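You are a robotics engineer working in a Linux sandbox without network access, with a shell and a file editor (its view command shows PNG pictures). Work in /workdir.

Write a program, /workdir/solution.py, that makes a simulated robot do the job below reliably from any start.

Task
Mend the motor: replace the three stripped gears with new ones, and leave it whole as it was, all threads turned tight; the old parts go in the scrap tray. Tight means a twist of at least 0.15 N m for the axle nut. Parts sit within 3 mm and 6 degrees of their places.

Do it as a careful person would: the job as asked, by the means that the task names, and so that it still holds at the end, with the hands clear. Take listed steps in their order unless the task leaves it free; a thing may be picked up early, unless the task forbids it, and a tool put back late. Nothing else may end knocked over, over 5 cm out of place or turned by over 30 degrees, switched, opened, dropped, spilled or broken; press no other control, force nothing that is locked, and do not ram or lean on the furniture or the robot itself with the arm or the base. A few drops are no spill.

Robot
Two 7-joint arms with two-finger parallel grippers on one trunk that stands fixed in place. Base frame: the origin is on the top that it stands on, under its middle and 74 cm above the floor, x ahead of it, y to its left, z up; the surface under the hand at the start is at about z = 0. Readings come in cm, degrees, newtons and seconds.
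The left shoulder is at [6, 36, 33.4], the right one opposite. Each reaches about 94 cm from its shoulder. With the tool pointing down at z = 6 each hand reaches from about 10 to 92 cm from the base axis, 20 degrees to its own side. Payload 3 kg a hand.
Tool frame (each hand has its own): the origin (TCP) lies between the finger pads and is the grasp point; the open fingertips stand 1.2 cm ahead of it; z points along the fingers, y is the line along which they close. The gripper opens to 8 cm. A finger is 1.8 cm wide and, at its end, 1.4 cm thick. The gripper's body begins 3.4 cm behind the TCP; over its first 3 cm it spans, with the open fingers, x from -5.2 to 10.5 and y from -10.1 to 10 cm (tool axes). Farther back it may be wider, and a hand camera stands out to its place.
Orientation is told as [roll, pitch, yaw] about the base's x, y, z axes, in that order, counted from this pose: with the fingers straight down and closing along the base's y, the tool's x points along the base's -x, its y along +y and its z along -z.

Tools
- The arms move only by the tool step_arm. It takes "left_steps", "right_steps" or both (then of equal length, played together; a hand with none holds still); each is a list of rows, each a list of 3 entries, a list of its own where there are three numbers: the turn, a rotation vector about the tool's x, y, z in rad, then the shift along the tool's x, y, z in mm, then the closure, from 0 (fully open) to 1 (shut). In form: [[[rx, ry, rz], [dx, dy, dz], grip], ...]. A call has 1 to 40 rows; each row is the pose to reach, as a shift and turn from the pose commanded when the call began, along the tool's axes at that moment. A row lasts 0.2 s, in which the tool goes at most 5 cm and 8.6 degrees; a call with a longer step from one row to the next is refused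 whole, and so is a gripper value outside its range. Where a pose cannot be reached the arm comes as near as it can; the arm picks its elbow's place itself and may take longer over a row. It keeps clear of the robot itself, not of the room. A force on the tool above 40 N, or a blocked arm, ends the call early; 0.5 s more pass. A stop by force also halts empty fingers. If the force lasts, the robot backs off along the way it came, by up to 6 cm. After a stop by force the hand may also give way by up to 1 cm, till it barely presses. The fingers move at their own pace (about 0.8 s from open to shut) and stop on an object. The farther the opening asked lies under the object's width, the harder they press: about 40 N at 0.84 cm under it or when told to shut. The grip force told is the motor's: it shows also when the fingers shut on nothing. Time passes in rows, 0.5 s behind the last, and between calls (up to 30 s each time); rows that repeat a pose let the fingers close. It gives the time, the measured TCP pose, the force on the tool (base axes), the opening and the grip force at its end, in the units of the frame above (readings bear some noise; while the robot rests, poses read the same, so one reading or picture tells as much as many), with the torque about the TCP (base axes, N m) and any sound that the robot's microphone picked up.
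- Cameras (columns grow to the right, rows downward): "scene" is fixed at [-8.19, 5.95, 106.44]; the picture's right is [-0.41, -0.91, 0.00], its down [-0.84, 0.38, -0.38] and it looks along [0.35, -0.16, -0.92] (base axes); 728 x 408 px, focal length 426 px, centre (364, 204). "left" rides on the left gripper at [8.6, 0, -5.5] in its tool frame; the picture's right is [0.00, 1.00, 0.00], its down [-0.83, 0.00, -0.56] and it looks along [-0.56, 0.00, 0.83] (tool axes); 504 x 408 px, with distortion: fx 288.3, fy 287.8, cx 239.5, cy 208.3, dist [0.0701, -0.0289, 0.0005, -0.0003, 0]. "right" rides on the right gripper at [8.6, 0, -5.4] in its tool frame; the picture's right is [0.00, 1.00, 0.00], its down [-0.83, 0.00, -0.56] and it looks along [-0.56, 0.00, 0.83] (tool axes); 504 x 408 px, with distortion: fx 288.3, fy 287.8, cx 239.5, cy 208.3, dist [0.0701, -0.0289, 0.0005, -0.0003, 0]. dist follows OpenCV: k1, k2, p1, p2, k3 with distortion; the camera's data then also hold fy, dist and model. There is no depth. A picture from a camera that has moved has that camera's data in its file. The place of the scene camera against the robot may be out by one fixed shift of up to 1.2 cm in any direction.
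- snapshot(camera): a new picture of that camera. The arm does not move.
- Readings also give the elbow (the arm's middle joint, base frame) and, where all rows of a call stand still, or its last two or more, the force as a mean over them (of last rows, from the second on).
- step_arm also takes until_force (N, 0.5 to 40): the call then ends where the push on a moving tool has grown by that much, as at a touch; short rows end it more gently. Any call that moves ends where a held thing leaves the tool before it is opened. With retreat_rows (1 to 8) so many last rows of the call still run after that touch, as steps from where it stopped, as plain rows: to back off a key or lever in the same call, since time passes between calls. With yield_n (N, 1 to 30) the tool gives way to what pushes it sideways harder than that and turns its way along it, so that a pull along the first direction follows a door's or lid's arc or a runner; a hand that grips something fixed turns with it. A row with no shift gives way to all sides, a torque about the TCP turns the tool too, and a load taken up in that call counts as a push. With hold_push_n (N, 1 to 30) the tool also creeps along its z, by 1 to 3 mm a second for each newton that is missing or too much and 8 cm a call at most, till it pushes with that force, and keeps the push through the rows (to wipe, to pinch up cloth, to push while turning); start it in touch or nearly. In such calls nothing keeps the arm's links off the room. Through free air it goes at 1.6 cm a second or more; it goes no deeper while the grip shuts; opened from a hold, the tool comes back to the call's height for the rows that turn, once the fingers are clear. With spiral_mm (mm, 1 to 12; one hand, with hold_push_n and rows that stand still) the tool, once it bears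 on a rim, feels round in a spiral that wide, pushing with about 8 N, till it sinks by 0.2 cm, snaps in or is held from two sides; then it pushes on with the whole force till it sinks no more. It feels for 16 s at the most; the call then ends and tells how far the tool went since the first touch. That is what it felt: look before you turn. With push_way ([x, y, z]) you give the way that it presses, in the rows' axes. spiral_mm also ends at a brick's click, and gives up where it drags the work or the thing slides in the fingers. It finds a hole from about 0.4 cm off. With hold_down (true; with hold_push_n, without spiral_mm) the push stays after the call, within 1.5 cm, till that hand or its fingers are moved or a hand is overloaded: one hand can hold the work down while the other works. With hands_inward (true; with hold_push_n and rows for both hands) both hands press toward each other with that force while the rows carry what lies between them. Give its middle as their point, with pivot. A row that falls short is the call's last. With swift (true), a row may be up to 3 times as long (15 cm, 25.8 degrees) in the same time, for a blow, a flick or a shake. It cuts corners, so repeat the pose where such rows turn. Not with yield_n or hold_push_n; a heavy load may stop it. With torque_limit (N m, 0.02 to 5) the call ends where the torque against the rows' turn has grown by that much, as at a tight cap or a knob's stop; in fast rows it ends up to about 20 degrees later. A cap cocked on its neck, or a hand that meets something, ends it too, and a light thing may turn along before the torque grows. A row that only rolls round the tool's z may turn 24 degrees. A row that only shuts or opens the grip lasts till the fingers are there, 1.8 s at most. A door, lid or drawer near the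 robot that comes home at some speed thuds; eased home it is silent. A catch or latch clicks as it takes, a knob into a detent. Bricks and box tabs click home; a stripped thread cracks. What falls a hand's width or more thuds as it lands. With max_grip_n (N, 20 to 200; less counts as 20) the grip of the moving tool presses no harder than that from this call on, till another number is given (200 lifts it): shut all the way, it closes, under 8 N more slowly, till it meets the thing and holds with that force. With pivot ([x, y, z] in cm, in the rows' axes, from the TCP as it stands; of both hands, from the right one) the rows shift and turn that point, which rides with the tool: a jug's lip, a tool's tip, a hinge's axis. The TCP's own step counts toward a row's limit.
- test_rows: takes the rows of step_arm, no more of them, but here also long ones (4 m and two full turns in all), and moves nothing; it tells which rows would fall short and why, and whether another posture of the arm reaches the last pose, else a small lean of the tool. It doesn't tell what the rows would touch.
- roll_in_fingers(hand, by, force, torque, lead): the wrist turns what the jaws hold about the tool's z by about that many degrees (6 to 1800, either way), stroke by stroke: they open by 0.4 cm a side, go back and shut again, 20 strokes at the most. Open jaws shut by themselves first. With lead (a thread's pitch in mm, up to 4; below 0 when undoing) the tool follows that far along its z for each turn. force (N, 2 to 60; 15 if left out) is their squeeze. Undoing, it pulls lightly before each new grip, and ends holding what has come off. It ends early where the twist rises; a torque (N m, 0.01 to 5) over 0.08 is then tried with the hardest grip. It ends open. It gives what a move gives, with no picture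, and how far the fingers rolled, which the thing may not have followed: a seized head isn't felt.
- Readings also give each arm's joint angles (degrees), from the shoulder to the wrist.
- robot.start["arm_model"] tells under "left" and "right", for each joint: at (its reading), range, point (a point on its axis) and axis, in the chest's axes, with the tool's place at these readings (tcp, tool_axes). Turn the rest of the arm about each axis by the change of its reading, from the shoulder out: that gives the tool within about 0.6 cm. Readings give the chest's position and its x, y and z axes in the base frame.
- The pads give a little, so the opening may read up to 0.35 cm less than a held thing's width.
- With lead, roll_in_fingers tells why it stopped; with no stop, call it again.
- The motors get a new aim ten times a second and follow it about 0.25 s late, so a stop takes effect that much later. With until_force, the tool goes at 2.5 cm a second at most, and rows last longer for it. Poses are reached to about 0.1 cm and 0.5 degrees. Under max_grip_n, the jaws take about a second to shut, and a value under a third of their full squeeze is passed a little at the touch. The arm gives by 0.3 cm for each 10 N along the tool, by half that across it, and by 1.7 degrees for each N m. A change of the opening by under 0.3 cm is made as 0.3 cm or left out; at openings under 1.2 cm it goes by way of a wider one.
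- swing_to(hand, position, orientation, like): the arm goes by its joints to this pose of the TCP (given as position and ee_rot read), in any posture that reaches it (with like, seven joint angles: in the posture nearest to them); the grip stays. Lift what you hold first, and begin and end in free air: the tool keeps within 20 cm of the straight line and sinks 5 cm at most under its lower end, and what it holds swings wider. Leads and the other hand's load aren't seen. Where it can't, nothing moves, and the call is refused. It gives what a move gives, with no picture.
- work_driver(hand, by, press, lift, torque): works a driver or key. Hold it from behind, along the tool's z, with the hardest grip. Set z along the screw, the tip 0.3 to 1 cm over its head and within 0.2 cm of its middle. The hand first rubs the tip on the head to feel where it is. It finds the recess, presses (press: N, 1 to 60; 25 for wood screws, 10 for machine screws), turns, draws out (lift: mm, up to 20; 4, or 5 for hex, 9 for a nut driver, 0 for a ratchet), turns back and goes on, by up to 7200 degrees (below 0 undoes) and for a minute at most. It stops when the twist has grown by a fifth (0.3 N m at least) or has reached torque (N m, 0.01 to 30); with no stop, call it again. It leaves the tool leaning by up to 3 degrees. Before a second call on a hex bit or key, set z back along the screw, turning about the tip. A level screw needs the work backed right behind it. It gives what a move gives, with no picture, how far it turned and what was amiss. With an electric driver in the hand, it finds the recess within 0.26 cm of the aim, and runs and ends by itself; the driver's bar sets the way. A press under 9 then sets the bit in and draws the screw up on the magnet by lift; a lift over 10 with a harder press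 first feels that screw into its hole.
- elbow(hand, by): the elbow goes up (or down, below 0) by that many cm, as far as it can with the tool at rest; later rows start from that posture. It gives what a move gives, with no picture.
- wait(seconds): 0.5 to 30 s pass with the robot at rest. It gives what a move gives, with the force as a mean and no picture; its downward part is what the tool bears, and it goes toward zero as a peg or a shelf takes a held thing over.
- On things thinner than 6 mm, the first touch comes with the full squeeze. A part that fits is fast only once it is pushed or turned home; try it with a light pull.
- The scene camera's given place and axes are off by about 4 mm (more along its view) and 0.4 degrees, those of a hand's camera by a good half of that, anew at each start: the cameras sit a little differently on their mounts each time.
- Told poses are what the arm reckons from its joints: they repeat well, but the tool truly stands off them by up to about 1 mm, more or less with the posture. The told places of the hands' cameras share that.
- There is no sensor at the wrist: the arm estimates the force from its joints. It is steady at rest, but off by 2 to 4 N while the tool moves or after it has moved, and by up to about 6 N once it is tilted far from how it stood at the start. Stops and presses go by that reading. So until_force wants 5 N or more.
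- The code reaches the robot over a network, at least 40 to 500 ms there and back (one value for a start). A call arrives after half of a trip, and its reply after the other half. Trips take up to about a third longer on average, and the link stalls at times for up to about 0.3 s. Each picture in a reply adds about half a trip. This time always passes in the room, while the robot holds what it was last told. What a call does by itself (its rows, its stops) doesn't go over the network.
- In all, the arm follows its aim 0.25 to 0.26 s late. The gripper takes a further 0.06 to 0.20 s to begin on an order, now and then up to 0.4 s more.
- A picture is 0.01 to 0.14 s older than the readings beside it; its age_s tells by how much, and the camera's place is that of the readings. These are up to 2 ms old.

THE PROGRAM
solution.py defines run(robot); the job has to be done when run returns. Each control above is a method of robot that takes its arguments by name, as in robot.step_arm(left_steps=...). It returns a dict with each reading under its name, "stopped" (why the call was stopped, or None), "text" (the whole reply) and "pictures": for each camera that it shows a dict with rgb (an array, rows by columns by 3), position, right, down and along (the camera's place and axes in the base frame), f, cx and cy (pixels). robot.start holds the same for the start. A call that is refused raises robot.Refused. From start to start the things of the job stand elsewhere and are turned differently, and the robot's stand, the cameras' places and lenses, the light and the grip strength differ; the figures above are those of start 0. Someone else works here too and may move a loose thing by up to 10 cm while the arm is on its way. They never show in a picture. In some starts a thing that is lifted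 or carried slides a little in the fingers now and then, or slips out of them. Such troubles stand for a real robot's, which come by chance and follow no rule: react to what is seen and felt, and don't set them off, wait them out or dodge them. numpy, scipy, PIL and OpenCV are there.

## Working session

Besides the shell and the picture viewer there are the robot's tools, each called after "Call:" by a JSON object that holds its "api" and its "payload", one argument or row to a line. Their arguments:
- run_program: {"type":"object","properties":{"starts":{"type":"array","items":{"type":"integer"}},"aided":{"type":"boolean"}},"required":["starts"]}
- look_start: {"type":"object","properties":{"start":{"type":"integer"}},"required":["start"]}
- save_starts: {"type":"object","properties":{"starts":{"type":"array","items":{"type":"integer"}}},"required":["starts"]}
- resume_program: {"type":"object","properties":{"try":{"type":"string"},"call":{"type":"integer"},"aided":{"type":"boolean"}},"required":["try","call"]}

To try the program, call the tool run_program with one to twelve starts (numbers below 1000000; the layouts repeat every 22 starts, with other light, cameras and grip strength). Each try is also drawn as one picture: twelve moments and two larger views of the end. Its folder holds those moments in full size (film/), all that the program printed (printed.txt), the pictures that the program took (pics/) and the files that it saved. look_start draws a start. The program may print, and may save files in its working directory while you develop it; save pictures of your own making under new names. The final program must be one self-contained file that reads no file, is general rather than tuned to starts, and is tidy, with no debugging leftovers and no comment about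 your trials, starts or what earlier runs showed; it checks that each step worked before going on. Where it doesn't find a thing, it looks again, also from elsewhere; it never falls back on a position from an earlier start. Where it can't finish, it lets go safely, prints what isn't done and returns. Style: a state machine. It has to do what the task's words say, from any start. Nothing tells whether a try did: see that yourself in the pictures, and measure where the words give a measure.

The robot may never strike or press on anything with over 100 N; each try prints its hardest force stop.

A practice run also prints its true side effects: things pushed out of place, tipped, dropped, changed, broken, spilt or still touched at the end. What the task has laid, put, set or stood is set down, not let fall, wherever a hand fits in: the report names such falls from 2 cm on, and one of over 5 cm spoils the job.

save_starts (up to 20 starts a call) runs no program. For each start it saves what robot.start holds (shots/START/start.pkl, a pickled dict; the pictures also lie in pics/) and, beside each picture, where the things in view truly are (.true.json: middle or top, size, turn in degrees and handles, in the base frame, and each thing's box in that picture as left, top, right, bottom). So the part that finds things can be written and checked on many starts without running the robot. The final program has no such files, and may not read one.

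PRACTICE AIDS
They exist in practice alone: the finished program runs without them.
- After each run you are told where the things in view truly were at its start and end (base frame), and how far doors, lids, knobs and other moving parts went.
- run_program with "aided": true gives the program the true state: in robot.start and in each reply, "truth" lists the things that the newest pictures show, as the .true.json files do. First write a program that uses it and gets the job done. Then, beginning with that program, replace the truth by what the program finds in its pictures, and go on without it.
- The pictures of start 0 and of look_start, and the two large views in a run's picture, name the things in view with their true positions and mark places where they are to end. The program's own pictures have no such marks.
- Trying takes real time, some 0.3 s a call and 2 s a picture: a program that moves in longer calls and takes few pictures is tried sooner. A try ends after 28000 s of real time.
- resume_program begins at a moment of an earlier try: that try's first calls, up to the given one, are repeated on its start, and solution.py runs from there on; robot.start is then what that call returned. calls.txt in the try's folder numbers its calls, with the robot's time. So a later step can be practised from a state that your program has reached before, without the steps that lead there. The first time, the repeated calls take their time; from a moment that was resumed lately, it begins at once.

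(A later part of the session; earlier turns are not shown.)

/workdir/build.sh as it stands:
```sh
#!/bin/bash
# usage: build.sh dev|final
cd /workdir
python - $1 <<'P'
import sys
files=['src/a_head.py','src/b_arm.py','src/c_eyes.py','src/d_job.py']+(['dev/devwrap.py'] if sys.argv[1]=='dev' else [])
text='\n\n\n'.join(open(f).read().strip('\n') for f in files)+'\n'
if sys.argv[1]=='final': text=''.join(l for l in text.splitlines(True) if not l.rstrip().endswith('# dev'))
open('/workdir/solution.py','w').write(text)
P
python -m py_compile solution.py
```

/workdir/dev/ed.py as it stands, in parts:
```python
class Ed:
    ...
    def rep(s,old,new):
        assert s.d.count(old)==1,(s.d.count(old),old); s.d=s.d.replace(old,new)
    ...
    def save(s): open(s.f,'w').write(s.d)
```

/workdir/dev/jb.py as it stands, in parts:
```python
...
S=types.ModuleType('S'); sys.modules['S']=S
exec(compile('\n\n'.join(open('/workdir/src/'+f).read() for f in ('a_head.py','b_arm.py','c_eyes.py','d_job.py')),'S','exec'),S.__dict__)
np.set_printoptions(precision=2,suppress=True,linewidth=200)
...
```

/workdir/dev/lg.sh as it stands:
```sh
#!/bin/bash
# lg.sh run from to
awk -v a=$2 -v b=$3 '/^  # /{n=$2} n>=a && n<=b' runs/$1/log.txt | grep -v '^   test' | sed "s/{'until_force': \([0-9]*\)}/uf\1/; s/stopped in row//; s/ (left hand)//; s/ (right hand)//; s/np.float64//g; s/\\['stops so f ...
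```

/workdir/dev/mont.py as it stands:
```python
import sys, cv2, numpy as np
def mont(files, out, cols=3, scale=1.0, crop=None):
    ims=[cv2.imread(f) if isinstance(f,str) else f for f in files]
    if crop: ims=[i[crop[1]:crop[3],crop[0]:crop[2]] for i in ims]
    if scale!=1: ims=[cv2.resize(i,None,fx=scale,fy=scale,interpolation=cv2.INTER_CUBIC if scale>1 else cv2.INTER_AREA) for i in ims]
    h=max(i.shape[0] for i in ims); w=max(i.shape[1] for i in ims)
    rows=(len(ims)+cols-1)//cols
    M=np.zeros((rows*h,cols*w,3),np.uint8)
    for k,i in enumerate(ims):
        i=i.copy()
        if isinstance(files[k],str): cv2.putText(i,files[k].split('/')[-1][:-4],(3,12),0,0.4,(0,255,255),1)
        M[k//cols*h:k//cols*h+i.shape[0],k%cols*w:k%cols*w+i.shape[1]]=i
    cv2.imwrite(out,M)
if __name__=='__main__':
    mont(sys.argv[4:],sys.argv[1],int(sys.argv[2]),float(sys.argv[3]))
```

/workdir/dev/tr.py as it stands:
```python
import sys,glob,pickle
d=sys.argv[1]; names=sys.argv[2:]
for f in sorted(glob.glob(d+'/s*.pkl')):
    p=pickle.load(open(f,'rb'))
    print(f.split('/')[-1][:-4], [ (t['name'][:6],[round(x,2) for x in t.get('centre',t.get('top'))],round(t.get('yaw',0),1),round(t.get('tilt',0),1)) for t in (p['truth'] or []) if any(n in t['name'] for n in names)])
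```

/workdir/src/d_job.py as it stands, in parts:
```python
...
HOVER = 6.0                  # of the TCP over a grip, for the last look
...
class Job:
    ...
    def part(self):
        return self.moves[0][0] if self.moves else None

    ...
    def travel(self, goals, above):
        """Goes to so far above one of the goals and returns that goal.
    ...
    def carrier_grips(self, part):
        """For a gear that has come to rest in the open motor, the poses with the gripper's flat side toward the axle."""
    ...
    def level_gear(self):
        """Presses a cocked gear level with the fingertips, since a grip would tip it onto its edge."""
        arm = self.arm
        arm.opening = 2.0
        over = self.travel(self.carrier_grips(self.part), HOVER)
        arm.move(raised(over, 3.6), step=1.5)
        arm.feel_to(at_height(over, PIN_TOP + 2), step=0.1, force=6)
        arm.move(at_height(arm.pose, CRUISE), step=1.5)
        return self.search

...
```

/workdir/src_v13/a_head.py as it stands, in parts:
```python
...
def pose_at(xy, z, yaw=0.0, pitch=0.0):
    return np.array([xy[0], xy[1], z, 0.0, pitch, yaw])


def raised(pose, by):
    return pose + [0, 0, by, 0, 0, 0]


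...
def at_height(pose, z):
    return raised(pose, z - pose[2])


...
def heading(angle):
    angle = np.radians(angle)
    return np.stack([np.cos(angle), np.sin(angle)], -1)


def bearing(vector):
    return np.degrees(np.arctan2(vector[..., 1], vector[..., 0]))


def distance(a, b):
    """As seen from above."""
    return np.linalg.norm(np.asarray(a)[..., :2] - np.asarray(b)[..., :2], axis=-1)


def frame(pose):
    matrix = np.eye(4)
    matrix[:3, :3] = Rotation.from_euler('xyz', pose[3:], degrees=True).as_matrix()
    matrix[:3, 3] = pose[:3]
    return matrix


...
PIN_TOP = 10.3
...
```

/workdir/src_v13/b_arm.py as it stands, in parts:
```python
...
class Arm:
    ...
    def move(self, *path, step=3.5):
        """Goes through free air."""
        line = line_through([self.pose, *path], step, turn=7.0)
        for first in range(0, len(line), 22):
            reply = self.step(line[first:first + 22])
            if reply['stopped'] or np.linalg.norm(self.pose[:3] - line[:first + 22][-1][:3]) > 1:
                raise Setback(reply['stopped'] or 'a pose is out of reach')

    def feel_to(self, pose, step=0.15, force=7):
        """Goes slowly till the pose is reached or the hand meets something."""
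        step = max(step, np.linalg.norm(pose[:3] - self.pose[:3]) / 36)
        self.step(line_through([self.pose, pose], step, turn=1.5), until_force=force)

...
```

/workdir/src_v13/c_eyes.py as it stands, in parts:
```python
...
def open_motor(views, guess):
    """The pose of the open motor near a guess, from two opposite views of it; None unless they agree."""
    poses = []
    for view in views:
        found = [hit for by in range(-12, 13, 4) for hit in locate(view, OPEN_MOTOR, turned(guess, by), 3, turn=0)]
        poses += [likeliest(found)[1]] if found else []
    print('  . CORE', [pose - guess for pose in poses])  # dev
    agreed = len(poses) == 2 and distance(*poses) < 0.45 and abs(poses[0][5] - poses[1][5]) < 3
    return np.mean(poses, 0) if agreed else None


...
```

View /workdir/v/m.png

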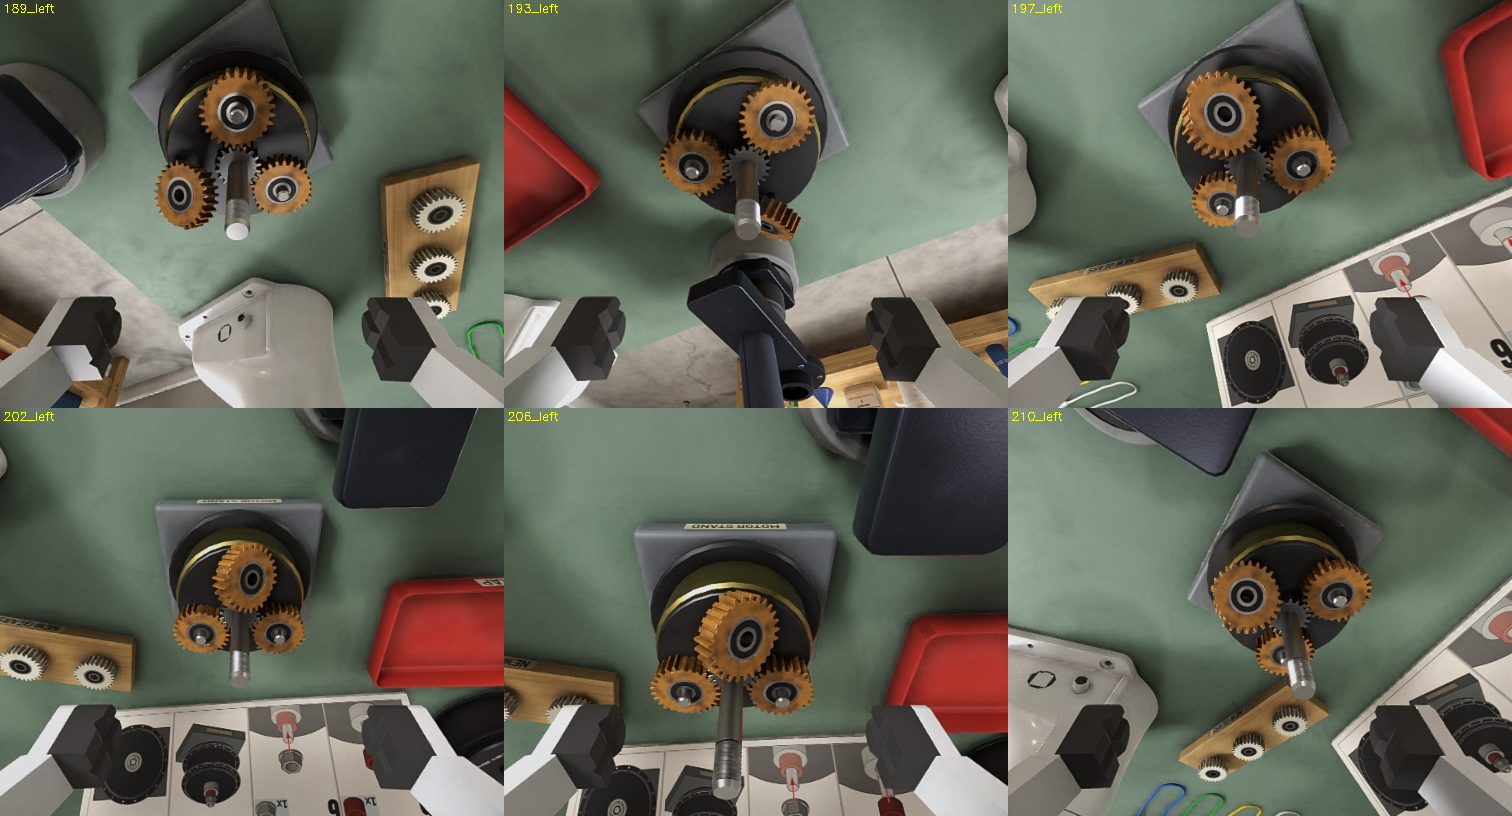

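```bash
cd /workdir && python3 - <<'E'
import sys; sys.path.insert(0,'dev')
from ed import Ed
e=Ed('d_job.py')
e.rep('''        """Presses a cocked gear level with the fingertips, since a grip would tip it onto its edge."""
        arm = self.arm
        arm.opening = 2.0
        over = self.travel(self.carrier_grips(self.part), HOVER)
        arm.move(raised(over, 3.6), step=1.5)
        arm.feel_to(at_height(over, PIN_TOP + 2), step=0.1, force=6)
''','''        """Strokes a cocked gear's high rim over and down with a fingertip, since a grip would tip it onto its edge."""
        arm, uphill = self.arm, heading(bearing(-frame(self.part.pose)[:2, 2]))
        arm.opening = 1.4
        over = self.travel(self.carrier_grips(self.part), HOVER)
        arm.move(raised(over, 3.6), step=1.5)
        arm.feel_to(at_height(over, PIN_TOP + 2), step=0.1, force=6)
        arm.feel_to(pose_at(arm.pose[:2] + 1.5 * uphill, PIN_TOP + 2.2, arm.pose[5]), step=0.1, force=14)
''')
e.save()
e=Ed('c_eyes.py')
e.rep("distance(*poses) < 0.45","distance(*poses) < 0.25")
e.save()
E
cd dev && python3 mk423.py
```

```text
(no output)
```

Call:
{"api": "resume_program", "payload": {
  "try": "049_start423",
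  "call": 159,
  "aided": true
}}

```text
start 423: the program ran to its end; ended at 569 s after 61 calls; force stops 0; side effects: none; picture: runs/054_start423/film.png
truly, at the start (base frame, cm): planet gear middle [27.3, -24.5, 2.9], turned -103.0 degrees; planet gear middle [25.7, -31.8, 2.9], turned -72.0 degrees; planet gear middle [24.0, -39.1, 2.9], turned -41.0 degrees; hub shell middle [15.0, -8.0, 9.0], turned -90.0 degrees; axle spacer middle [15.0, -8.0, 13.6], turned -90.0 degrees; axle nut middle [15.0, -8.0, 14.9], turned -90.0 degrees; mot scrap top [23.1, 17.3, 0.4], turned -88.0 degrees; yellow lead middle [38.2, -57.6, 0.3]; green lead middle [30.3, -57.5, 0.3]; hub motor leaflet middle [45.1, -6.3, 13.3], turned -85.0 degrees; white lead middle [45.9, -56.0, 0.3]; blue lead middle [22.6, -57.6, 0.3]; yellow plug middle [36.1, -67.1, 0.6], turned 0.0 degrees; green plug middle [32.3, -67.1, 0.6], turned 0.0 degrees; yellow plug middle [40.1, -67.1, 0.6], turned 0.0 degrees; white plug middle [43.9, -65.6, 0.6], turned 0.0 degrees
truly, at the end (base frame, cm): planet gear middle [27.3, -24.5, 2.9], turned -103.0 degrees; planet gear middle [25.7, -31.8, 2.9], turned -72.0 degrees; planet gear middle [24.0, -39.1, 2.9], turned -41.0 degrees; hub shell middle [39.9, 26.0, 4.0], turned -31.0 degrees; axle nut middle [53.9, 46.0, 0.6], turned -3.0 degrees; stripped gear middle [23.6, 10.2, 1.0], turned -90.0 degrees; stripped gear middle [16.7, -10.9, 8.9], turned -60.0 degrees; stripped gear middle [16.7, -5.1, 8.9], turned 60.0 degrees; mot scrap top [23.1, 17.3, 0.4], turned -88.0 degrees; scrap tray middle [23.1, 17.3, 1.5], turned -88.0 degrees; hub motor core middle [15.0, -8.0, 8.0], turned -90.0 degrees; hub motor leaflet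 middle [45.1, -6.3, 13.3], turned -85.0 degrees
FOUND in motor [ 11.81  -7.95   8.3    0.     0.   180.08]
The motor is mended.
```

```bash
cd /workdir && bash dev/lg.sh 054_start423 24 70 200; python3 dev/tr.py runs/054_start423 stripped
```

```text
  # 25 507.7 r35 elbow {'by': 15} [11.24,-6.77,20.69] [0.0,0.1,-59.7] [0.1,-0.7,-0.2] 8.0 [59.7,-9.0,23.7,148.9,5.8,39.6,19.0]  
  # 27 513.9 r38   [11.6,-7.49,18.57] [-0.1,0.1,171.8] [0.2,-0.8,-1.2] 1.36 [69.4,-4.4,13.5,148.4,1.5,35.9,-106.6]  
  # 28 514.9 r39   [11.6,-7.39,16.43] [0.0,-0.2,172.3] [0.5,-0.8,0.9] 1.36 [69.0,-1.4,13.7,149.1,1.1,32.3,-105.9]  
  # 29 516.1 r40   [11.72,-7.4,14.03] [0.0,-0.2,172.2] [1.5,-0.2,-0.1] 1.36 [68.6,2.4,13.7,149.3,-0.8,28.4,-104.8]  
  # 30 518.9 r42  uf6 [11.62,-7.59,13.49] [0.4,0.0,172.3] [0.1,1.6,2.1] 1.36 [68.6,3.5,13.8,149.4,-1.5,27.0,-104.0] STOP  10: touch 
  # 31 523.2 r45  uf14 [12.46,-8.76,12.44] [0.0,0.3,172.3] [-1.5,2.1,-0.1] 1.36 [68.2,6.9,13.1,146.7,-4.2,26.5,-102.8]  
  # 32 525.0 r46   [12.45,-8.79,19.2] [-0.3,0.0,172.3] [0.1,0.5,-1.7] 1.36 [67.4,-3.0,14.5,145.4,1.1,37.8,-106.7]  
STATE search stripped gear
  # 33 526.0 r47 elbow {'by': 15} [12.45,-8.8,19.17] [-0.4,0.0,172.2] [0.0,0.5,-1.7] 1.36 [67.4,-3.0,14.5,145.4,1.1,37.9,-106.7]  
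  # 35 529.4 r49   [15.15,-7.97,21.25] [0.2,-0.1,-120.2] [-0.7,-0.1,-0.8] 8.0 [60.9,-6.5,17.6,145.6,2.9,40.5,-44.0]  
   pic s006_search_stripped (call 36)
FOUND in motor [ 11.81  -7.95   8.3    0.     0.   180.08]
STATE next_move stripped gear
STATE reach_into_motor stripped gear
  # 37 531.1 r50 elbow {'by': 15} [15.14,-7.97,21.25] [0.2,-0.1,-120.2] [-0.9,0.0,-0.6] 8.0 [60.9,-6.5,17.6,145.6,2.9,40.5,-44.1]  
  # 39 534.9 r53   [11.79,-7.86,19.17] [-0.1,-0.1,179.9] [1.7,-0.6,-0.3] 5.39 [66.0,-4.7,16.7,147.4,2.3,37.2,-99.3]  
STATE grasp stripped gear
  # 40 536.6 r53   [11.83,-7.97,11.93] [-0.1,-0.1,-180.0] [0.1,0.2,-0.2] 5.39 [65.2,6.8,16.5,148.3,-4.3,25.4,-94.5]  
  # 41 539.0 r55  uf7 [11.84,-7.98,9.64] [0.3,0.2,-180.0] [1.4,-0.1,1.0] 5.39 [65.9,10.7,15.1,148.2,-8.2,21.3,-91.6]  
  # 43 540.9 r57   [11.82,-7.99,9.66] [0.4,0.2,-180.0] [0.1,-0.2,1.2] 4.21 [65.9,10.6,15.2,148.3,-8.2,21.3,-91.5]  
STATE lift stripped gear
  # 44 542.7 r59   [11.82,-7.96,12.22] [0.4,0.2,-180.0] [0.5,0.5,-0.2] 4.21 [64.9,6.2,16.9,148.6,-4.7,25.1,-94.1]  
  # 45 544.4 r61   [11.76,-8.02,18.78] [0.4,0.3,-180.0] [0.1,1.0,-1.3] 4.21 [64.4,-4.2,18.4,147.6,1.9,36.0,-98.7]  
STATE carry stripped gear
   pic s007_carry_stripped (call 46)
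  . HELD [ 0.02 -0.05 -1.36 -0.4  -0.2   0.08] [ 0.17  0.1  -1.36 -0.4  -0.21 -0.03]
STATE scrap stripped gear
  # 47 546.3 r64 elbow {'by': 15} [11.77,-8.02,18.75] [0.4,0.2,-180.0] [0.1,0.8,-1.3] 4.21 [64.4,-4.1,18.4,147.6,1.9,35.9,-98.7]  
  # 49 549.6 r67   [24.03,6.3,22.11] [-0.4,0.1,-179.6] [0.8,0.5,-0.2] 4.21 [59.0,-25.4,-0.2,162.6,-0.5,43.0,-120.4]  
   pic s008_scrap_stripped (call 50)
  . TRAY [((0.8740492594669116), array([23.42, 17.08,  0.  ,  0.01, -0.01, 92.15]))] [23.54 17.28  0.    0.   -0.01 92.36]
  # 52 556.2 r76   [23.55,10.4,13.78] [0.2,0.1,-90.5] [0.6,-0.3,0.7] 4.21 [41.5,-17.2,17.8,172.0,11.8,24.9,-42.7]  
  # 53 558.1 r78   [23.58,10.29,5.16] [0.5,0.0,-90.1] [0.7,-0.4,0.0] 4.21 [39.7,7.5,8.8,169.1,-26.0,3.5,-15.6]  
  # 54 560.9 r80  uf7 [23.66,10.41,2.74] [0.2,0.4,-89.6] [0.1,-0.4,-1.4] 4.21 [50.5,14.2,-3.6,166.6,-33.4,-0.8,-9.2]  
  # 55 563.7 r83  uf6 [23.61,10.34,1.76] [0.5,0.1,-90.1] [1.8,1.0,-0.7] 4.21 [55.8,17.2,-8.7,165.9,-34.5,-3.8,-8.2] STOP  11: touch 
  # 56 564.9 r84   [23.62,10.34,1.76] [0.5,0.1,-90.1] [2.0,0.8,-0.3] 5.42 [55.8,17.2,-8.7,165.9,-34.5,-3.8,-8.2]  
  # 57 566.4 r85   [23.54,10.37,7.67] [0.4,0.0,-90.1] [-0.1,-1.3,0.0] 5.42 [29.2,-0.2,26.2,171.4,-1.7,8.6,-33.1]  
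   pic s009_scrap_stripped (call 58)
STATE move_done stripped gear
STATE next_move 
STATE finish 
  # 59 568.8 r88   [23.46,10.29,24.24] [0.7,0.2,-90.0] [-0.5,0.1,-0.2] 5.42 [39.0,-38.4,19.5,167.0,14.7,50.5,-44.9]  
The motor is mended.
real seconds 88
s000_search_stripped [('stripp', [11.5, -7.6, 10.5], -176.0, 42), ('stripp', [16.7, -10.9, 8.9], -60.0, 0), ('stripp', [16.7, -5.1, 8.9], 60.0, 0)]
s001_search_stripped [('stripp', [11.5, -7.6, 10.5], -176.0, 42), ('stripp', [16.7, -10.9, 8.9], -60.0, 0), ('stripp', [16.7, -5.1, 8.9], 60.0, 0)]
s002_search_stripped [('stripp', [11.5, -7.6, 10.5], -176.0, 42), ('stripp', [16.7, -10.9, 8.9], -60.0, 0), ('stripp', [16.7, -5.1, 8.9], 60.0, 0)]
s003_search_stripped [('stripp', [11.5, -7.6, 10.5], -176.0, 42), ('stripp', [16.7, -10.9, 8.9], -60.0, 0), ('stripp', [16.7, -5.1, 8.9], 60.0, 0)]
s004_search_stripped [('stripp', [11.5, -7.6, 10.5], -176.0, 42), ('stripp', [16.7, -10.9, 8.9], -60.0, 0), ('stripp', [16.7, -5.1, 8.9], 60.0, 0)]
s005_search_stripped [('stripp', [11.5, -7.6, 10.5], -176.0, 42), ('stripp', [16.7, -10.9, 8.9], -60.0, 0), ('stripp', [16.7, -5.1, 8.9], 60.0, 0)]
s006_search_stripped [('stripp', [11.6, -8.0, 8.9], -180.0, 0), ('stripp', [16.7, -10.9, 8.9], -60.0, 0), ('stripp', [16.7, -5.1, 8.9], 60.0, 0)]
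s007_carry_stripped [('stripp', [11.6, -8.0, 18.0], -180.0, 0), ('stripp', [16.7, -10.9, 8.9], -60.0, 0), ('stripp', [16.7, -5.1, 8.9], 60.0, 0)]
s008_scrap_stripped [('stripp', [23.8, 6.3, 21.4], -179.0, 1), ('stripp', [16.7, -10.9, 8.9], -60.0, 0), ('stripp', [16.7, -5.1, 8.9], 60.0, 0)]
s009_scrap_stripped [('stripp', [23.6, 10.2, 1.0], -90.0, 0), ('stripp', [16.7, -5.1, 8.9], 60.0, 0)]
```

```bash
cd /workdir && rm -rf src_v14 && cp -r src src_v14 && ./build.sh final && cp solution.py dev/final_v14.py && grep -n "# dev\|print(" solution.py; wc solution.py; python3 -m pyflakes solution.py 2>/dev/null | head
```

```text
975:            print(f'{state.__name__}: {setback}')
1782:        print('Not done:', ', '.join(f'{move.__name__} {part.kind.name}' for part, move in self.moves) or 'the last check')
1801:        print('The motor is mended.')
 1806 10990 91435 solution.py
```

Call:
{"api": "run_program", "payload": {
  "starts": [462,463,464,465,466,467,468,469,470,471,472,473]
}}

```text
start 462: the program ran to its end; ended at 964 s after 414 calls; force stops 1, the hardest at 40 N; side effects: none; picture: runs/055_start462/film.png
truly, at the start (base frame, cm): planet gear middle [25.6, -20.7, 2.9], turned -96.0 degrees; planet gear middle [24.8, -28.2, 2.9], turned -65.0 degrees; planet gear middle [24.0, -35.6, 2.9], turned -34.0 degrees; hub shell middle [15.0, -8.0, 9.0], turned -90.0 degrees; axle nut middle [15.0, -8.0, 14.9], turned -90.0 degrees; mot scrap top [23.6, 16.8, 0.4], turned -75.0 degrees; hub motor leaflet middle [44.0, -8.0, 13.3], turned -90.0 degrees; white lead middle [45.9, -56.0, 0.3]; yellow lead middle [38.2, -57.6, 0.3]; white plug middle [43.9, -65.6, 0.6], turned 0.0 degrees; green lead middle [30.3, -57.5, 0.3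]; white plug middle [47.9, -65.6, 0.6], turned 0.0 degrees; yellow plug middle [40.1, -67.1, 0.6], turned 0.0 degrees; yellow plug middle [36.1, -67.1, 0.6], turned 0.0 degrees; green plug middle [32.3, -67.1, 0.6], turned 0.0 degrees; green plug middle [28.3, -67.1, 0.6], turned 0.0 degrees
truly, at the end (base frame, cm): hub shell middle [15.0, -8.0, 9.0], turned -90.0 degrees; axle nut middle [15.0, -8.0, 14.9], turned -110.0 degrees; stripped gear middle [24.8, 12.4, 1.0], turned -89.0 degrees; stripped gear middle [22.9, 18.9, 1.0], turned -15.0 degrees; stripped gear middle [24.8, 12.3, 2.2], turned -80.0 degrees; mot scrap top [23.6, 16.8, 0.4], turned -75.0 degrees; scrap tray middle [23.6, 16.8, 1.5], turned -75.0 degrees; hub motor core middle [15.0, -8.0, 8.0], turned -90.0 degrees; hub motor leaflet middle [44.0, -8.0, 13.3], turned -90.0 degrees; yellow t-shirt middle [33.1, 44.1, 3.5], its own corners (two of the hem, then the upper outer ends) [[27.1, 41.7, 0.1], [32.2, 46.4, 0.1], [43.9, 43.1, 0.1], [35.5, 40.3, 0.1]], the middle of its top edge [34.7, 41.9, 7.6], 17% lying open; gear board middle [24.8, -28.2, 1.5], turned -96.0 degrees
fit: the part has left the fingers
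lift: the part has left the fingers
The motor is mended.

start 463: the program ran to its end; ended at 907 s after 361 calls; force stops 0; side effects: none; picture: runs/055_start463/film.png
truly, at the start (base frame, cm): planet gear middle [27.3, -22.9, 2.9], turned -106.0 degrees; planet gear middle [25.2, -30.1, 2.9], turned -75.0 degrees; planet gear middle [23.1, -37.3, 2.9], turned -44.0 degrees; hub shell middle [15.0, -8.0, 9.0], turned -90.0 degrees; axle nut middle [15.0, -8.0, 14.9], turned -90.0 degrees; mot scrap top [21.4, 12.5, 0.4], turned -94.0 degrees; hub motor leaflet middle [44.4, -8.1, 13.3], turned -88.0 degrees; yellow lead middle [38.2, -57.6, 0.3]; gear board middle [25.2, -30.1, 1.5], turned -106.0 degrees; green lead middle [30.3, -57.5, 0.3]; white lead middle [45.9, -56.0, 0.3]
truly, at the end (base frame, cm): hub shell middle [15.0, -8.0, 9.0], turned -90.0 degrees; axle spacer middle [15.0, -8.0, 13.6], turned -91.0 degrees; axle nut middle [15.0, -8.0, 14.9], turned -110.0 degrees; stripped gear middle [23.0, 10.1, 1.0], turned -180.0 degrees; stripped gear middle [20.9, 5.8, 1.0], turned -90.0 degrees; stripped gear middle [21.4, 15.1, 1.0], turned -50.0 degrees; mot scrap top [21.4, 12.5, 0.4], turned -94.0 degrees; scrap tray middle [21.4, 12.5, 1.5], turned -94.0 degrees; hub motor core middle [15.0, -8.0, 8.0], turned -90.0 degrees; hub motor leaflet middle [44.4, -8.1, 13.3], turned -88.0 degrees; yellow t-shirt middle [33.1, 44.1, 3.5], its own corners (two of the hem, then the upper outer ends) [[27.1, 41.7, 0.1], [32.2, 46.4, 0.1], [43.9, 43.1, 0.1], [35.5, 40.3, 0.1]], the middle of its top edge [34.7, 41.9, 7.6], 17% lying open
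The motor is mended.

start 464: the program ran to its end; ended at 916 s after 359 calls; force stops 0; side effects: none; picture: runs/055_start464/film.png
truly, at the start (base frame, cm): planet gear middle [23.8, -20.5, 2.9], turned -95.0 degrees; planet gear middle [23.2, -28.0, 2.9], turned -64.0 degrees; planet gear middle [22.5, -35.5, 2.9], turned -33.0 degrees; hub shell middle [15.0, -8.0, 9.0], turned -90.0 degrees; axle nut middle [15.0, -8.0, 14.9], turned -90.0 degrees; mot scrap top [22.0, 15.1, 0.4], turned -82.0 degrees; hub motor leaflet middle [44.2, -6.6, 13.3], turned -94.0 degrees
truly, at the end (base frame, cm): hub shell middle [15.0, -8.0, 9.0], turned -90.0 degrees; axle nut middle [15.0, -8.0, 14.9], turned -110.0 degrees; stripped gear middle [22.8, 8.1, 1.0], turned -90.0 degrees; stripped gear middle [21.8, 15.1, 1.0], turned -75.0 degrees; stripped gear middle [19.1, 19.5, 1.0], turned -20.0 degrees; mot scrap top [22.0, 15.1, 0.4], turned -82.0 degrees; scrap tray middle [22.0, 15.1, 1.5], turned -82.0 degrees; hub motor core middle [15.0, -8.0, 8.0], turned -90.0 degrees; hub motor leaflet middle [44.2, -6.6, 13.3], turned -94.0 degrees; gear board middle [23.2, -28.0, 1.5], turned -95.0 degrees; yellow t-shirt middle [33.1, 44.1, 3.5], its own corners (two of the hem, then the upper outer ends) [[27.1, 41.7, 0.1], [32.2, 46.4, 0.1], [43.9, 43.1, 0.1], [35.5, 40.3, 0.1]], the middle of its top edge [34.7, 41.9, 7.6], 17% lying open
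The motor is mended.

start 465: the program ran to its end; ended at 963 s after 374 calls; force stops 0; side effects: none; picture: runs/055_start465/film.png
truly, at the start (base frame, cm): planet gear middle [21.3, -15.4, 2.9], turned -92.0 degrees; planet gear middle [21.0, -22.9, 2.9], turned -61.0 degrees; planet gear middle [20.8, -30.3, 2.9], turned -30.0 degrees; hub shell middle [15.0, 2.0, 9.0], turned -90.0 degrees; axle spacer middle [15.0, 2.0, 13.6], turned -90.0 degrees; axle nut middle [15.0, 2.0, 14.9], turned -90.0 degrees; hub motor leaflet middle [44.1, 2.6, 13.3], turned -75.0 degrees; white lead middle [45.9, -46.0, 0.3]
truly, at the end (base frame, cm): hub shell middle [15.0, 2.0, 9.0], turned -90.0 degrees; axle spacer middle [15.0, 2.0, 13.6], turned -63.0 degrees; axle nut middle [15.0, 2.0, 14.9], turned 134.0 degrees; stripped gear middle [19.1, 21.0, 1.0], turned -90.0 degrees; stripped gear middle [21.3, 27.4, 1.0], turned -30.0 degrees; stripped gear middle [19.0, 21.6, 2.2], turned -79.0 degrees; mot scrap top [19.9, 27.4, 0.4], turned -97.0 degrees; scrap tray middle [19.9, 27.4, 1.5], turned -97.0 degrees; hub motor core middle [15.0, 2.0, 8.0], turned -90.0 degrees; hub motor leaflet middle [44.1, 2.6, 13.3], turned -75.0 degrees; yellow t-shirt middle [33.1, 54.1, 3.5], its own corners (two of the hem, then the upper outer ends) [[27.1, 51.7, 0.1], [32.2, 56.4, 0.1], [43.9, 53.1, 0.1], [35.6, 50.2, 0.1]], the middle of its top edge [34.7, 51.9, 7.6], 17% lying open
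The motor is mended.

start 466: the program ran to its end; ended at 971 s after 369 calls; force stops 0; side effects: none; picture: runs/055_start466/film.png
truly, at the start (base frame, cm): planet gear middle [23.6, -14.4, 2.9], turned -95.0 degrees; planet gear middle [22.9, -21.8, 2.9], turned -64.0 degrees; planet gear middle [22.2, -29.3, 2.9], turned -33.0 degrees; hub shell middle [15.0, 2.0, 9.0], turned -90.0 degrees; axle nut middle [15.0, 2.0, 14.9], turned -90.0 degrees; mot scrap top [24.6, 22.5, 0.4], turned -101.0 degrees; hub motor leaflet middle [44.0, 2.0, 13.3], turned -90.0 degrees; white lead middle [45.9, -46.0, 0.3]; yellow lead middle [38.2, -47.6, 0.3]
truly, at the end (base frame, cm): hub shell middle [15.0, 2.0, 9.0], turned -90.0 degrees; axle nut middle [15.0, 2.0, 14.9], turned 71.0 degrees; stripped gear middle [27.1, 19.7, 1.0], turned -15.0 degrees; stripped gear middle [22.2, 20.7, 1.0], turned -15.0 degrees; stripped gear middle [23.2, 16.1, 1.0], turned -94.0 degrees; mot scrap top [24.6, 22.5, 0.4], turned -101.0 degrees; hub motor core middle [15.0, 2.0, 8.0], turned -90.0 degrees; scrap tray middle [24.6, 22.5, 1.5], turned -101.0 degrees; hub motor leaflet middle [44.0, 2.0, 13.3], turned -90.0 degrees; gear board middle [22.9, -21.8, 1.5], turned -95.0 degrees
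The motor is mended.

start 467: the program ran to its end; ended at 1084 s after 364 calls; force stops 0; side effects: none; picture: runs/055_start467/film.png
truly, at the start (base frame, cm): planet gear middle [27.3, -24.5, 2.9], turned -103.0 degrees; planet gear middle [25.7, -31.8, 2.9], turned -72.0 degrees; planet gear middle [24.0, -39.1, 2.9], turned -41.0 degrees; hub shell middle [15.0, -8.0, 9.0], turned -90.0 degrees; axle nut middle [15.0, -8.0, 14.9], turned -90.0 degrees; mot scrap top [23.1, 17.3, 0.4], turned -88.0 degrees; hub motor leaflet middle [45.1, -6.3, 13.3], turned -85.0 degrees; yellow lead middle [38.2, -57.6, 0.3]; green lead middle [30.3, -57.5, 0.3]; white lead middle [45.9, -56.0, 0.3]; yellow plug middle [36.1, -67.1, 0.6], turned 0.0 degrees; green plug middle [32.3, -67.1, 0.6], turned 0.0 degrees; yellow plug middle [40.1, -67.1, 0.6], turned 0.0 degrees; white plug middle [43.9, -65.6, 0.6], turned 0.0 degrees; green plug middle [28.3, -67.1, 0.6], turned 0.0 degrees; white plug middle [47.9, -65.6, 0.6], turned 0.0 degrees
truly, at the end (base frame, cm): hub shell middle [15.0, -8.0, 9.0], turned -90.0 degrees; stripped gear middle [23.6, 10.1, 1.0], turned -90.0 degrees; stripped gear middle [23.5, 15.3, 1.0], turned -90.0 degrees; stripped gear middle [22.9, 22.4, 1.0], turned -50.0 degrees; mot scrap top [23.1, 17.3, 0.4], turned -88.0 degrees; scrap tray middle [23.1, 17.3, 1.5], turned -88.0 degrees; hub motor core middle [15.0, -8.0, 8.0], turned -90.0 degrees; hub motor leaflet middle [45.1, -6.3, 13.3], turned -85.0 degrees
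The motor is mended.

start 468: the program ran to its end; ended at 905 s after 368 calls; force stops 0; side effects: none; picture: runs/055_start468/film.png
truly, at the start (base frame, cm): planet gear middle [24.9, -26.1, 2.9], turned -82.0 degrees; planet gear middle [26.0, -33.6, 2.9], turned -51.0 degrees; planet gear middle [27.0, -41.0, 2.9], turned -20.0 degrees; hub shell middle [15.0, -8.0, 9.0], turned -90.0 degrees; axle nut middle [15.0, -8.0, 14.9], turned -90.0 degrees; mot scrap top [20.5, 17.9, 0.4], turned -106.0 degrees; hub motor leaflet middle [44.4, -8.2, 13.3], turned -90.0 degrees; gear board middle [26.0, -33.6, 1.5], turned -82.0 degrees; green lead middle [30.3, -57.5, 0.3]; yellow lead middle [38.2, -57.6, 0.3]; white lead middle [45.9, -56.0, 0.3]; blue lead middle [22.6, -57.6, 0.3]; green plug middle [32.3, -67.1, 0.6], turned 0.0 degrees; yellow plug middle [36.1, -67.1, 0.6], turned 0.0 degrees; white plug middle [43.9, -65.6, 0.6], turned 0.0 degrees; green plug middle [28.3, -67.1, 0.6], turned 0.0 degrees
truly, at the end (base frame, cm): hub shell middle [15.0, -8.0, 9.0], turned -90.0 degrees; axle nut middle [15.0, -8.0, 14.9], turned -109.0 degrees; stripped gear middle [18.4, 11.5, 1.0], turned -105.0 degrees; stripped gear middle [22.6, 19.6, 1.0], turned -15.0 degrees; stripped gear middle [18.5, 11.8, 2.2], turned -95.0 degrees; mot scrap top [20.5, 17.9, 0.4], turned -106.0 degrees; scrap tray middle [20.5, 17.9, 1.5], turned -106.0 degrees; hub motor core middle [15.0, -8.0, 8.0], turned -90.0 degrees; hub motor leaflet middle [44.4, -8.2, 13.3], turned -90.0 degrees; yellow t-shirt middle [33.1, 44.1, 3.5], its own corners (two of the hem, then the upper outer ends) [[27.1, 41.7, 0.1], [32.2, 46.4, 0.1], [43.9,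 43.1, 0.1], [35.5, 40.3, 0.1]], the middle of its top edge [34.7, 41.9, 7.6], 17% lying open
scrap: the tray is not seen in its place
The motor is mended.

start 469: the program ran to its end; ended at 1001 s after 339 calls; force stops 0; side effects: none; picture: runs/055_start469/film.png
truly, at the start (base frame, cm): planet gear middle [27.0, -22.8, 2.9], turned -100.0 degrees; planet gear middle [25.7, -30.2, 2.9], turned -69.0 degrees; planet gear middle [24.4, -37.6, 2.9], turned -38.0 degrees; hub shell middle [15.0, -8.0, 9.0], turned -90.0 degrees; axle nut middle [15.0, -8.0, 14.9], turned -90.0 degrees; mot scrap top [18.2, 17.6, 0.4], turned -115.0 degrees; hub motor leaflet middle [43.8, -6.0, 13.3], turned -91.0 degrees; yellow lead middle [38.2, -57.6, 0.3]; green lead middle [30.3, -57.5, 0.3]; white lead middle [45.9, -56.0, 0.3]; yellow plug middle [36.1, -67.1, 0.6], turned 0.0 degrees; green plug middle [32.3, -67.1, 0.6], turned 0.0 degrees; yellow plug middle [40.1, -67.1, 0.6], turned 0.0 degrees; white plug middle [43.9, -65.6, 0.6], turned 0.0 degrees; green plug middle [28.3, -67.1, 0.6], turned 0.0 degrees; white plug middle [47.9, -65.6, 0.6], turned 0.0 degrees
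truly, at the end (base frame, cm): planet gear middle [11.6, -8.0, 8.9], turned -141.0 degrees; planet gear middle [16.7, -10.9, 8.9], turned -6.0 degrees; planet gear middle [27.1, -24.2, 3.1], turned 33.0 degrees; retaining plate middle [53.7, 35.3, 0.7], turned -31.0 degrees; hub shell middle [42.1, 26.0, 4.0], turned -30.0 degrees; axle spacer middle [52.1, 48.0, 0.7], turned 0.0 degrees; axle nut middle [24.1, 1.8, 0.6], turned -77.0 degrees; stripped gear middle [18.8, 15.0, 1.0], turned -30.0 degrees; stripped gear middle [15.2, 11.3, 1.0], turned -120.0 degrees; stripped gear middle [18.9, 20.2, 1.0], turned -50.0 degrees; mot scrap top [18.2, 17.6, 0.4], turned -115.0 degrees; gear board middle [25.7, -30.2, 1.5], turned -100.0 degrees; blue lead middle [22.6, -57.6, 0.3]; green lead middle [30.3, -57.5, 0.3]; yellow lead middle [38.2, -57.6, 0.3]; white lead middle [45.9, -56.0, 0.3]
fit: the part has left the fingers
search: new gear not found
search: new gear not found
Not done: fit new gear, fit retaining plate, fit hub shell, fit spacer, fit axle nut

start 470: the program ran to its end; ended at 887 s after 364 calls; force stops 0; side effects: none; picture: runs/055_start470/film.png
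truly, at the start (base frame, cm): planet gear middle [22.4, -14.7, 2.9], turned -88.0 degrees; planet gear middle [22.7, -22.2, 2.9], turned -57.0 degrees; planet gear middle [23.0, -29.7, 2.9], turned -26.0 degrees; hub shell middle [15.0, 2.0, 9.0], turned -90.0 degrees; axle nut middle [15.0, 2.0, 14.9], turned -90.0 degrees; mot scrap top [24.4, 27.1, 0.4], turned -101.0 degrees; hub motor leaflet middle [45.4, 4.9, 13.3], turned -91.0 degrees; white lead middle [45.9, -46.0, 0.3]
truly, at the end (base frame, cm): hub shell middle [15.0, 2.0, 9.0], turned -90.0 degrees; axle nut middle [15.0, 2.0, 14.9], turned 72.0 degrees; stripped gear middle [25.6, 24.5, 1.0], turned -14.0 degrees; stripped gear middle [28.4, 31.0, 1.0], turned -15.0 degrees; stripped gear middle [23.3, 21.1, 1.0], turned -99.0 degrees; mot scrap top [24.4, 27.1, 0.4], turned -101.0 degrees; scrap tray middle [24.4, 27.1, 1.5], turned -101.0 degrees; hub motor core middle [15.0, 2.0, 8.0], turned -90.0 degrees; hub motor leaflet middle [45.4, 4.9, 13.3], turned -91.0 degrees; yellow t-shirt middle [33.1, 54.1, 3.5], its own corners (two of the hem, then the upper outer ends) [[27.1, 51.7, 0.1], [32.2, 56.4, 0.1], [43.9, 53.1, 0.1], [35.6, 50.2, 0.1]], the middle of its top edge [34.7, 51.9, 7.6], 17% lying open
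The motor is mended.

start 471: the program ran to its end; ended at 936 s after 366 calls; force stops 0; side effects: none; picture: runs/055_start471/film.png
truly, at the start (base frame, cm): planet gear middle [22.5, -28.2, 2.9], turned -62.0 degrees; planet gear middle [22.1, -35.7, 2.9], turned -31.0 degrees; hub shell middle [15.0, -8.0, 9.0], turned -90.0 degrees; axle spacer middle [15.0, -8.0, 13.6], turned -90.0 degrees; axle nut middle [15.0, -8.0, 14.9], turned -90.0 degrees; mot scrap top [22.4, 16.1, 0.4], turned -98.0 degrees; hub motor leaflet middle [43.0, -7.0, 13.3], turned -88.0 degrees; white lead middle [45.9, -56.0, 0.3]; yellow lead middle [38.2, -57.6, 0.3]
truly, at the end (base frame, cm): hub shell middle [15.0, -8.0, 9.0], turned -90.0 degrees; axle spacer middle [15.0, -8.0, 13.6], turned -87.0 degrees; axle nut middle [15.0, -8.0, 14.9], turned -108.0 degrees; stripped gear middle [23.6, 13.5, 1.0], turned 0.0 degrees; stripped gear middle [21.5, 9.3, 1.0], turned -104.0 degrees; stripped gear middle [22.8, 18.9, 1.0], turned -79.0 degrees; mot scrap top [22.4, 16.1, 0.4], turned -98.0 degrees; scrap tray middle [22.4, 16.1, 1.5], turned -98.0 degrees; hub motor core middle [15.0, -8.0, 8.0], turned -90.0 degrees; hub motor leaflet middle [43.0, -7.0, 13.3], turned -88.0 degrees; gear board middle [22.5, -28.2, 1.5], turned -93.0 degrees; yellow t-shirt middle [33.1, 44.1, 3.5], its own corners (two of the hem, then the upper outer ends) [[27.1, 41.7, 0.1], [32.2, 46.4, 0.1], [43.9, 43.1, 0.1], [35.5, 40.3, 0.1]], the middle of its top edge [34.7, 41.9, 7.6], 17% lying open
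The motor is mended.

start 472: the program ran to its end; ended at 956 s after 415 calls; force stops 0; side effects: none; picture: runs/055_start472/film.png
truly, at the start (base frame, cm): planet gear middle [20.5, -3.2, 2.9], turned -80.0 degrees; planet gear middle [21.8, -10.6, 2.9], turned -49.0 degrees; planet gear middle [23.2, -18.0, 2.9], turned -18.0 degrees; hub shell middle [15.0, 12.0, 9.0], turned -90.0 degrees; axle nut middle [15.0, 12.0, 14.9], turned -90.0 degrees; mot scrap top [25.0, 32.9, 0.4], turned -92.0 degrees; yellow t-shirt middle [33.1, 64.1, 3.5], its own corners (two of the hem, then the upper outer ends) [[27.1, 61.7, 0.1], [32.2, 66.4, 0.1], [43.9, 63.1, 0.1], [35.5, 60.3, 0.1]], the middle of its top edge [34.7, 61.9, 7.6], 17% lying open; hub motor leaflet middle [43.3, 12.2, 13.3], turned -90.0 degrees
truly, at the end (base frame, cm): planet gear middle [11.6, 12.0, 8.9], turned -7.0 degrees; planet gear middle [16.7, 9.1, 8.9], turned 153.0 degrees; planet gear middle [16.7, 14.9, 8.9], turned 6.0 degrees; hub shell middle [15.0, 12.0, 9.0], turned -90.0 degrees; axle spacer middle [15.0, 12.0, 13.6], turned -101.0 degrees; axle nut middle [15.0, 12.0, 14.9], turned 71.0 degrees; stripped gear middle [27.1, 35.2, 1.0], turned -165.0 degrees; stripped gear middle [23.6, 30.7, 1.0], turned -174.0 degrees; stripped gear middle [25.0, 26.0, 1.0], turned 90.0 degrees; mot scrap top [25.0, 32.9, 0.4], turned -92.0 degrees; scrap tray middle [25.0, 32.9, 1.5], turned -92.0 degrees; hub motor leaflet middle [43.7, 12.9, 13.3], turned -89.0 degrees; hub motor core middle [15.0, 12.0, 8.0], turned -90.0 degrees; yellow t-shirt middle [33.1, 64.1, 3.5], its own corners (two of the hem, then the upper outer ends) [[27.1, 61.7, 0.1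], [32.2, 66.4, 0.1], [43.9, 63.1, 0.1], [35.5, 60.3, 0.1]], the middle of its top edge [34.7, 61.9, 7.6], 17% lying open
The motor is mended.

start 473: the program ran to its end; ended at 924 s after 365 calls; force stops 0; side effects: none; picture: runs/055_start473/film.png
truly, at the start (base frame, cm): planet gear middle [23.5, -13.9, 2.9], turned -89.0 degrees; planet gear middle [23.6, -21.4, 2.9], turned -58.0 degrees; planet gear middle [23.6, -28.9, 2.9], turned -27.0 degrees; hub shell middle [15.0, 2.0, 9.0], turned -90.0 degrees; axle nut middle [15.0, 2.0, 14.9], turned -90.0 degrees; mot scrap top [25.9, 27.8, 0.4], turned -91.0 degrees
truly, at the end (base frame, cm): hub shell middle [15.0, 2.0, 9.0], turned -90.0 degrees; axle nut middle [15.0, 2.0, 14.9], turned 74.0 degrees; stripped gear middle [27.3, 25.4, 1.0], turned 0.0 degrees; stripped gear middle [25.7, 20.9, 1.0], turned -90.0 degrees; stripped gear middle [25.5, 30.3, 1.0], turned -19.0 degrees; mot scrap top [25.9, 27.8, 0.4], turned -91.0 degrees; scrap tray middle [25.9, 27.8, 1.5], turned -91.0 degrees; hub motor core middle [15.0, 2.0, 8.0], turned -90.0 degrees; hub motor leaflet middle [45.6, 1.9, 13.3], turned -85.0 degrees; yellow t-shirt middle [33.1, 54.1, 3.5], its own corners (two of the hem, then the upper outer ends) [[27.1, 51.7, 0.1], [32.2, 56.4, 0.1], [43.9, 53.1, 0.1], [35.5, 50.3, 0.1]], the middle of its top edge [34.7, 51.9, 7.6], 17% lying open
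The motor is mended.
```

```bash
cd /workdir; ls runs/055_start469/pics | tr '\n' ' '; echo; tail -5 runs/055_start469/calls.txt | cut -c1-200; ls runs/055_start467/pics | tail -6; python3 dev/mont.py v/m.png 3 1.0 $(ls runs/055_start467/pics/*_left.png | tail -3)
```

```text
000_left.json 000_left.png 000_right.json 000_right.png 000_scene.json 000_scene.png 007_left.json 007_left.png 011_left.json 011_left.png 016_left.json 016_left.png 021_left.json 021_left.png 026_left.json 026_left.png 032_left.json 032_left.png 037_left.json 037_left.png 042_left.json 042_left.png 059_left.json 059_left.png 063_left.json 063_left.png 070_left.json 070_left.png 081_left.json 081_left.png 086_left.json 086_left.png 093_left.json 093_left.png 104_left.json 104_left.png 110_left.json 110_left.png 116_left.json 116_left.png 119_left.json 119_left.png 131_left.json 131_left.png 137_left.json 137_left.png 143_left.json 143_left.png 155_left.json 155_left.png 160_left.json 160_left.png 166_left.json 166_left.png 176_left.json 176_left.png 180_left.json 180_left.png 187_left.json 187_left.png 198_left.json 198_left.png 202_left.json 202_left.png 208_left.json 208_left.png 213_left.json 213_left.png 221_left.json 221_left.png 225_left.json 225_left.png 233_left.json 233_left.png 239_left.json 239_left.png 246_left.json 246_left.png 250_left.json 250_left.png 257_left.json 257_left.png 263_left.json 263_left.png 270_left.json 270_left.png 279_left.json 279_left.png 285_left.json 285_left.png 290_left.json 290_left.png 294_left.json 294_left.png 298_left.json 298_left.png 303_left.json 303_left.png 
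335 977.2 s elbow
336 982.8 s elbow
337 988.3 s elbow
338 994.2 s elbow
339 1000.5 s step_arm
387_left.json
387_left.png
398_left.json
398_left.png
402_left.json
402_left.png
```

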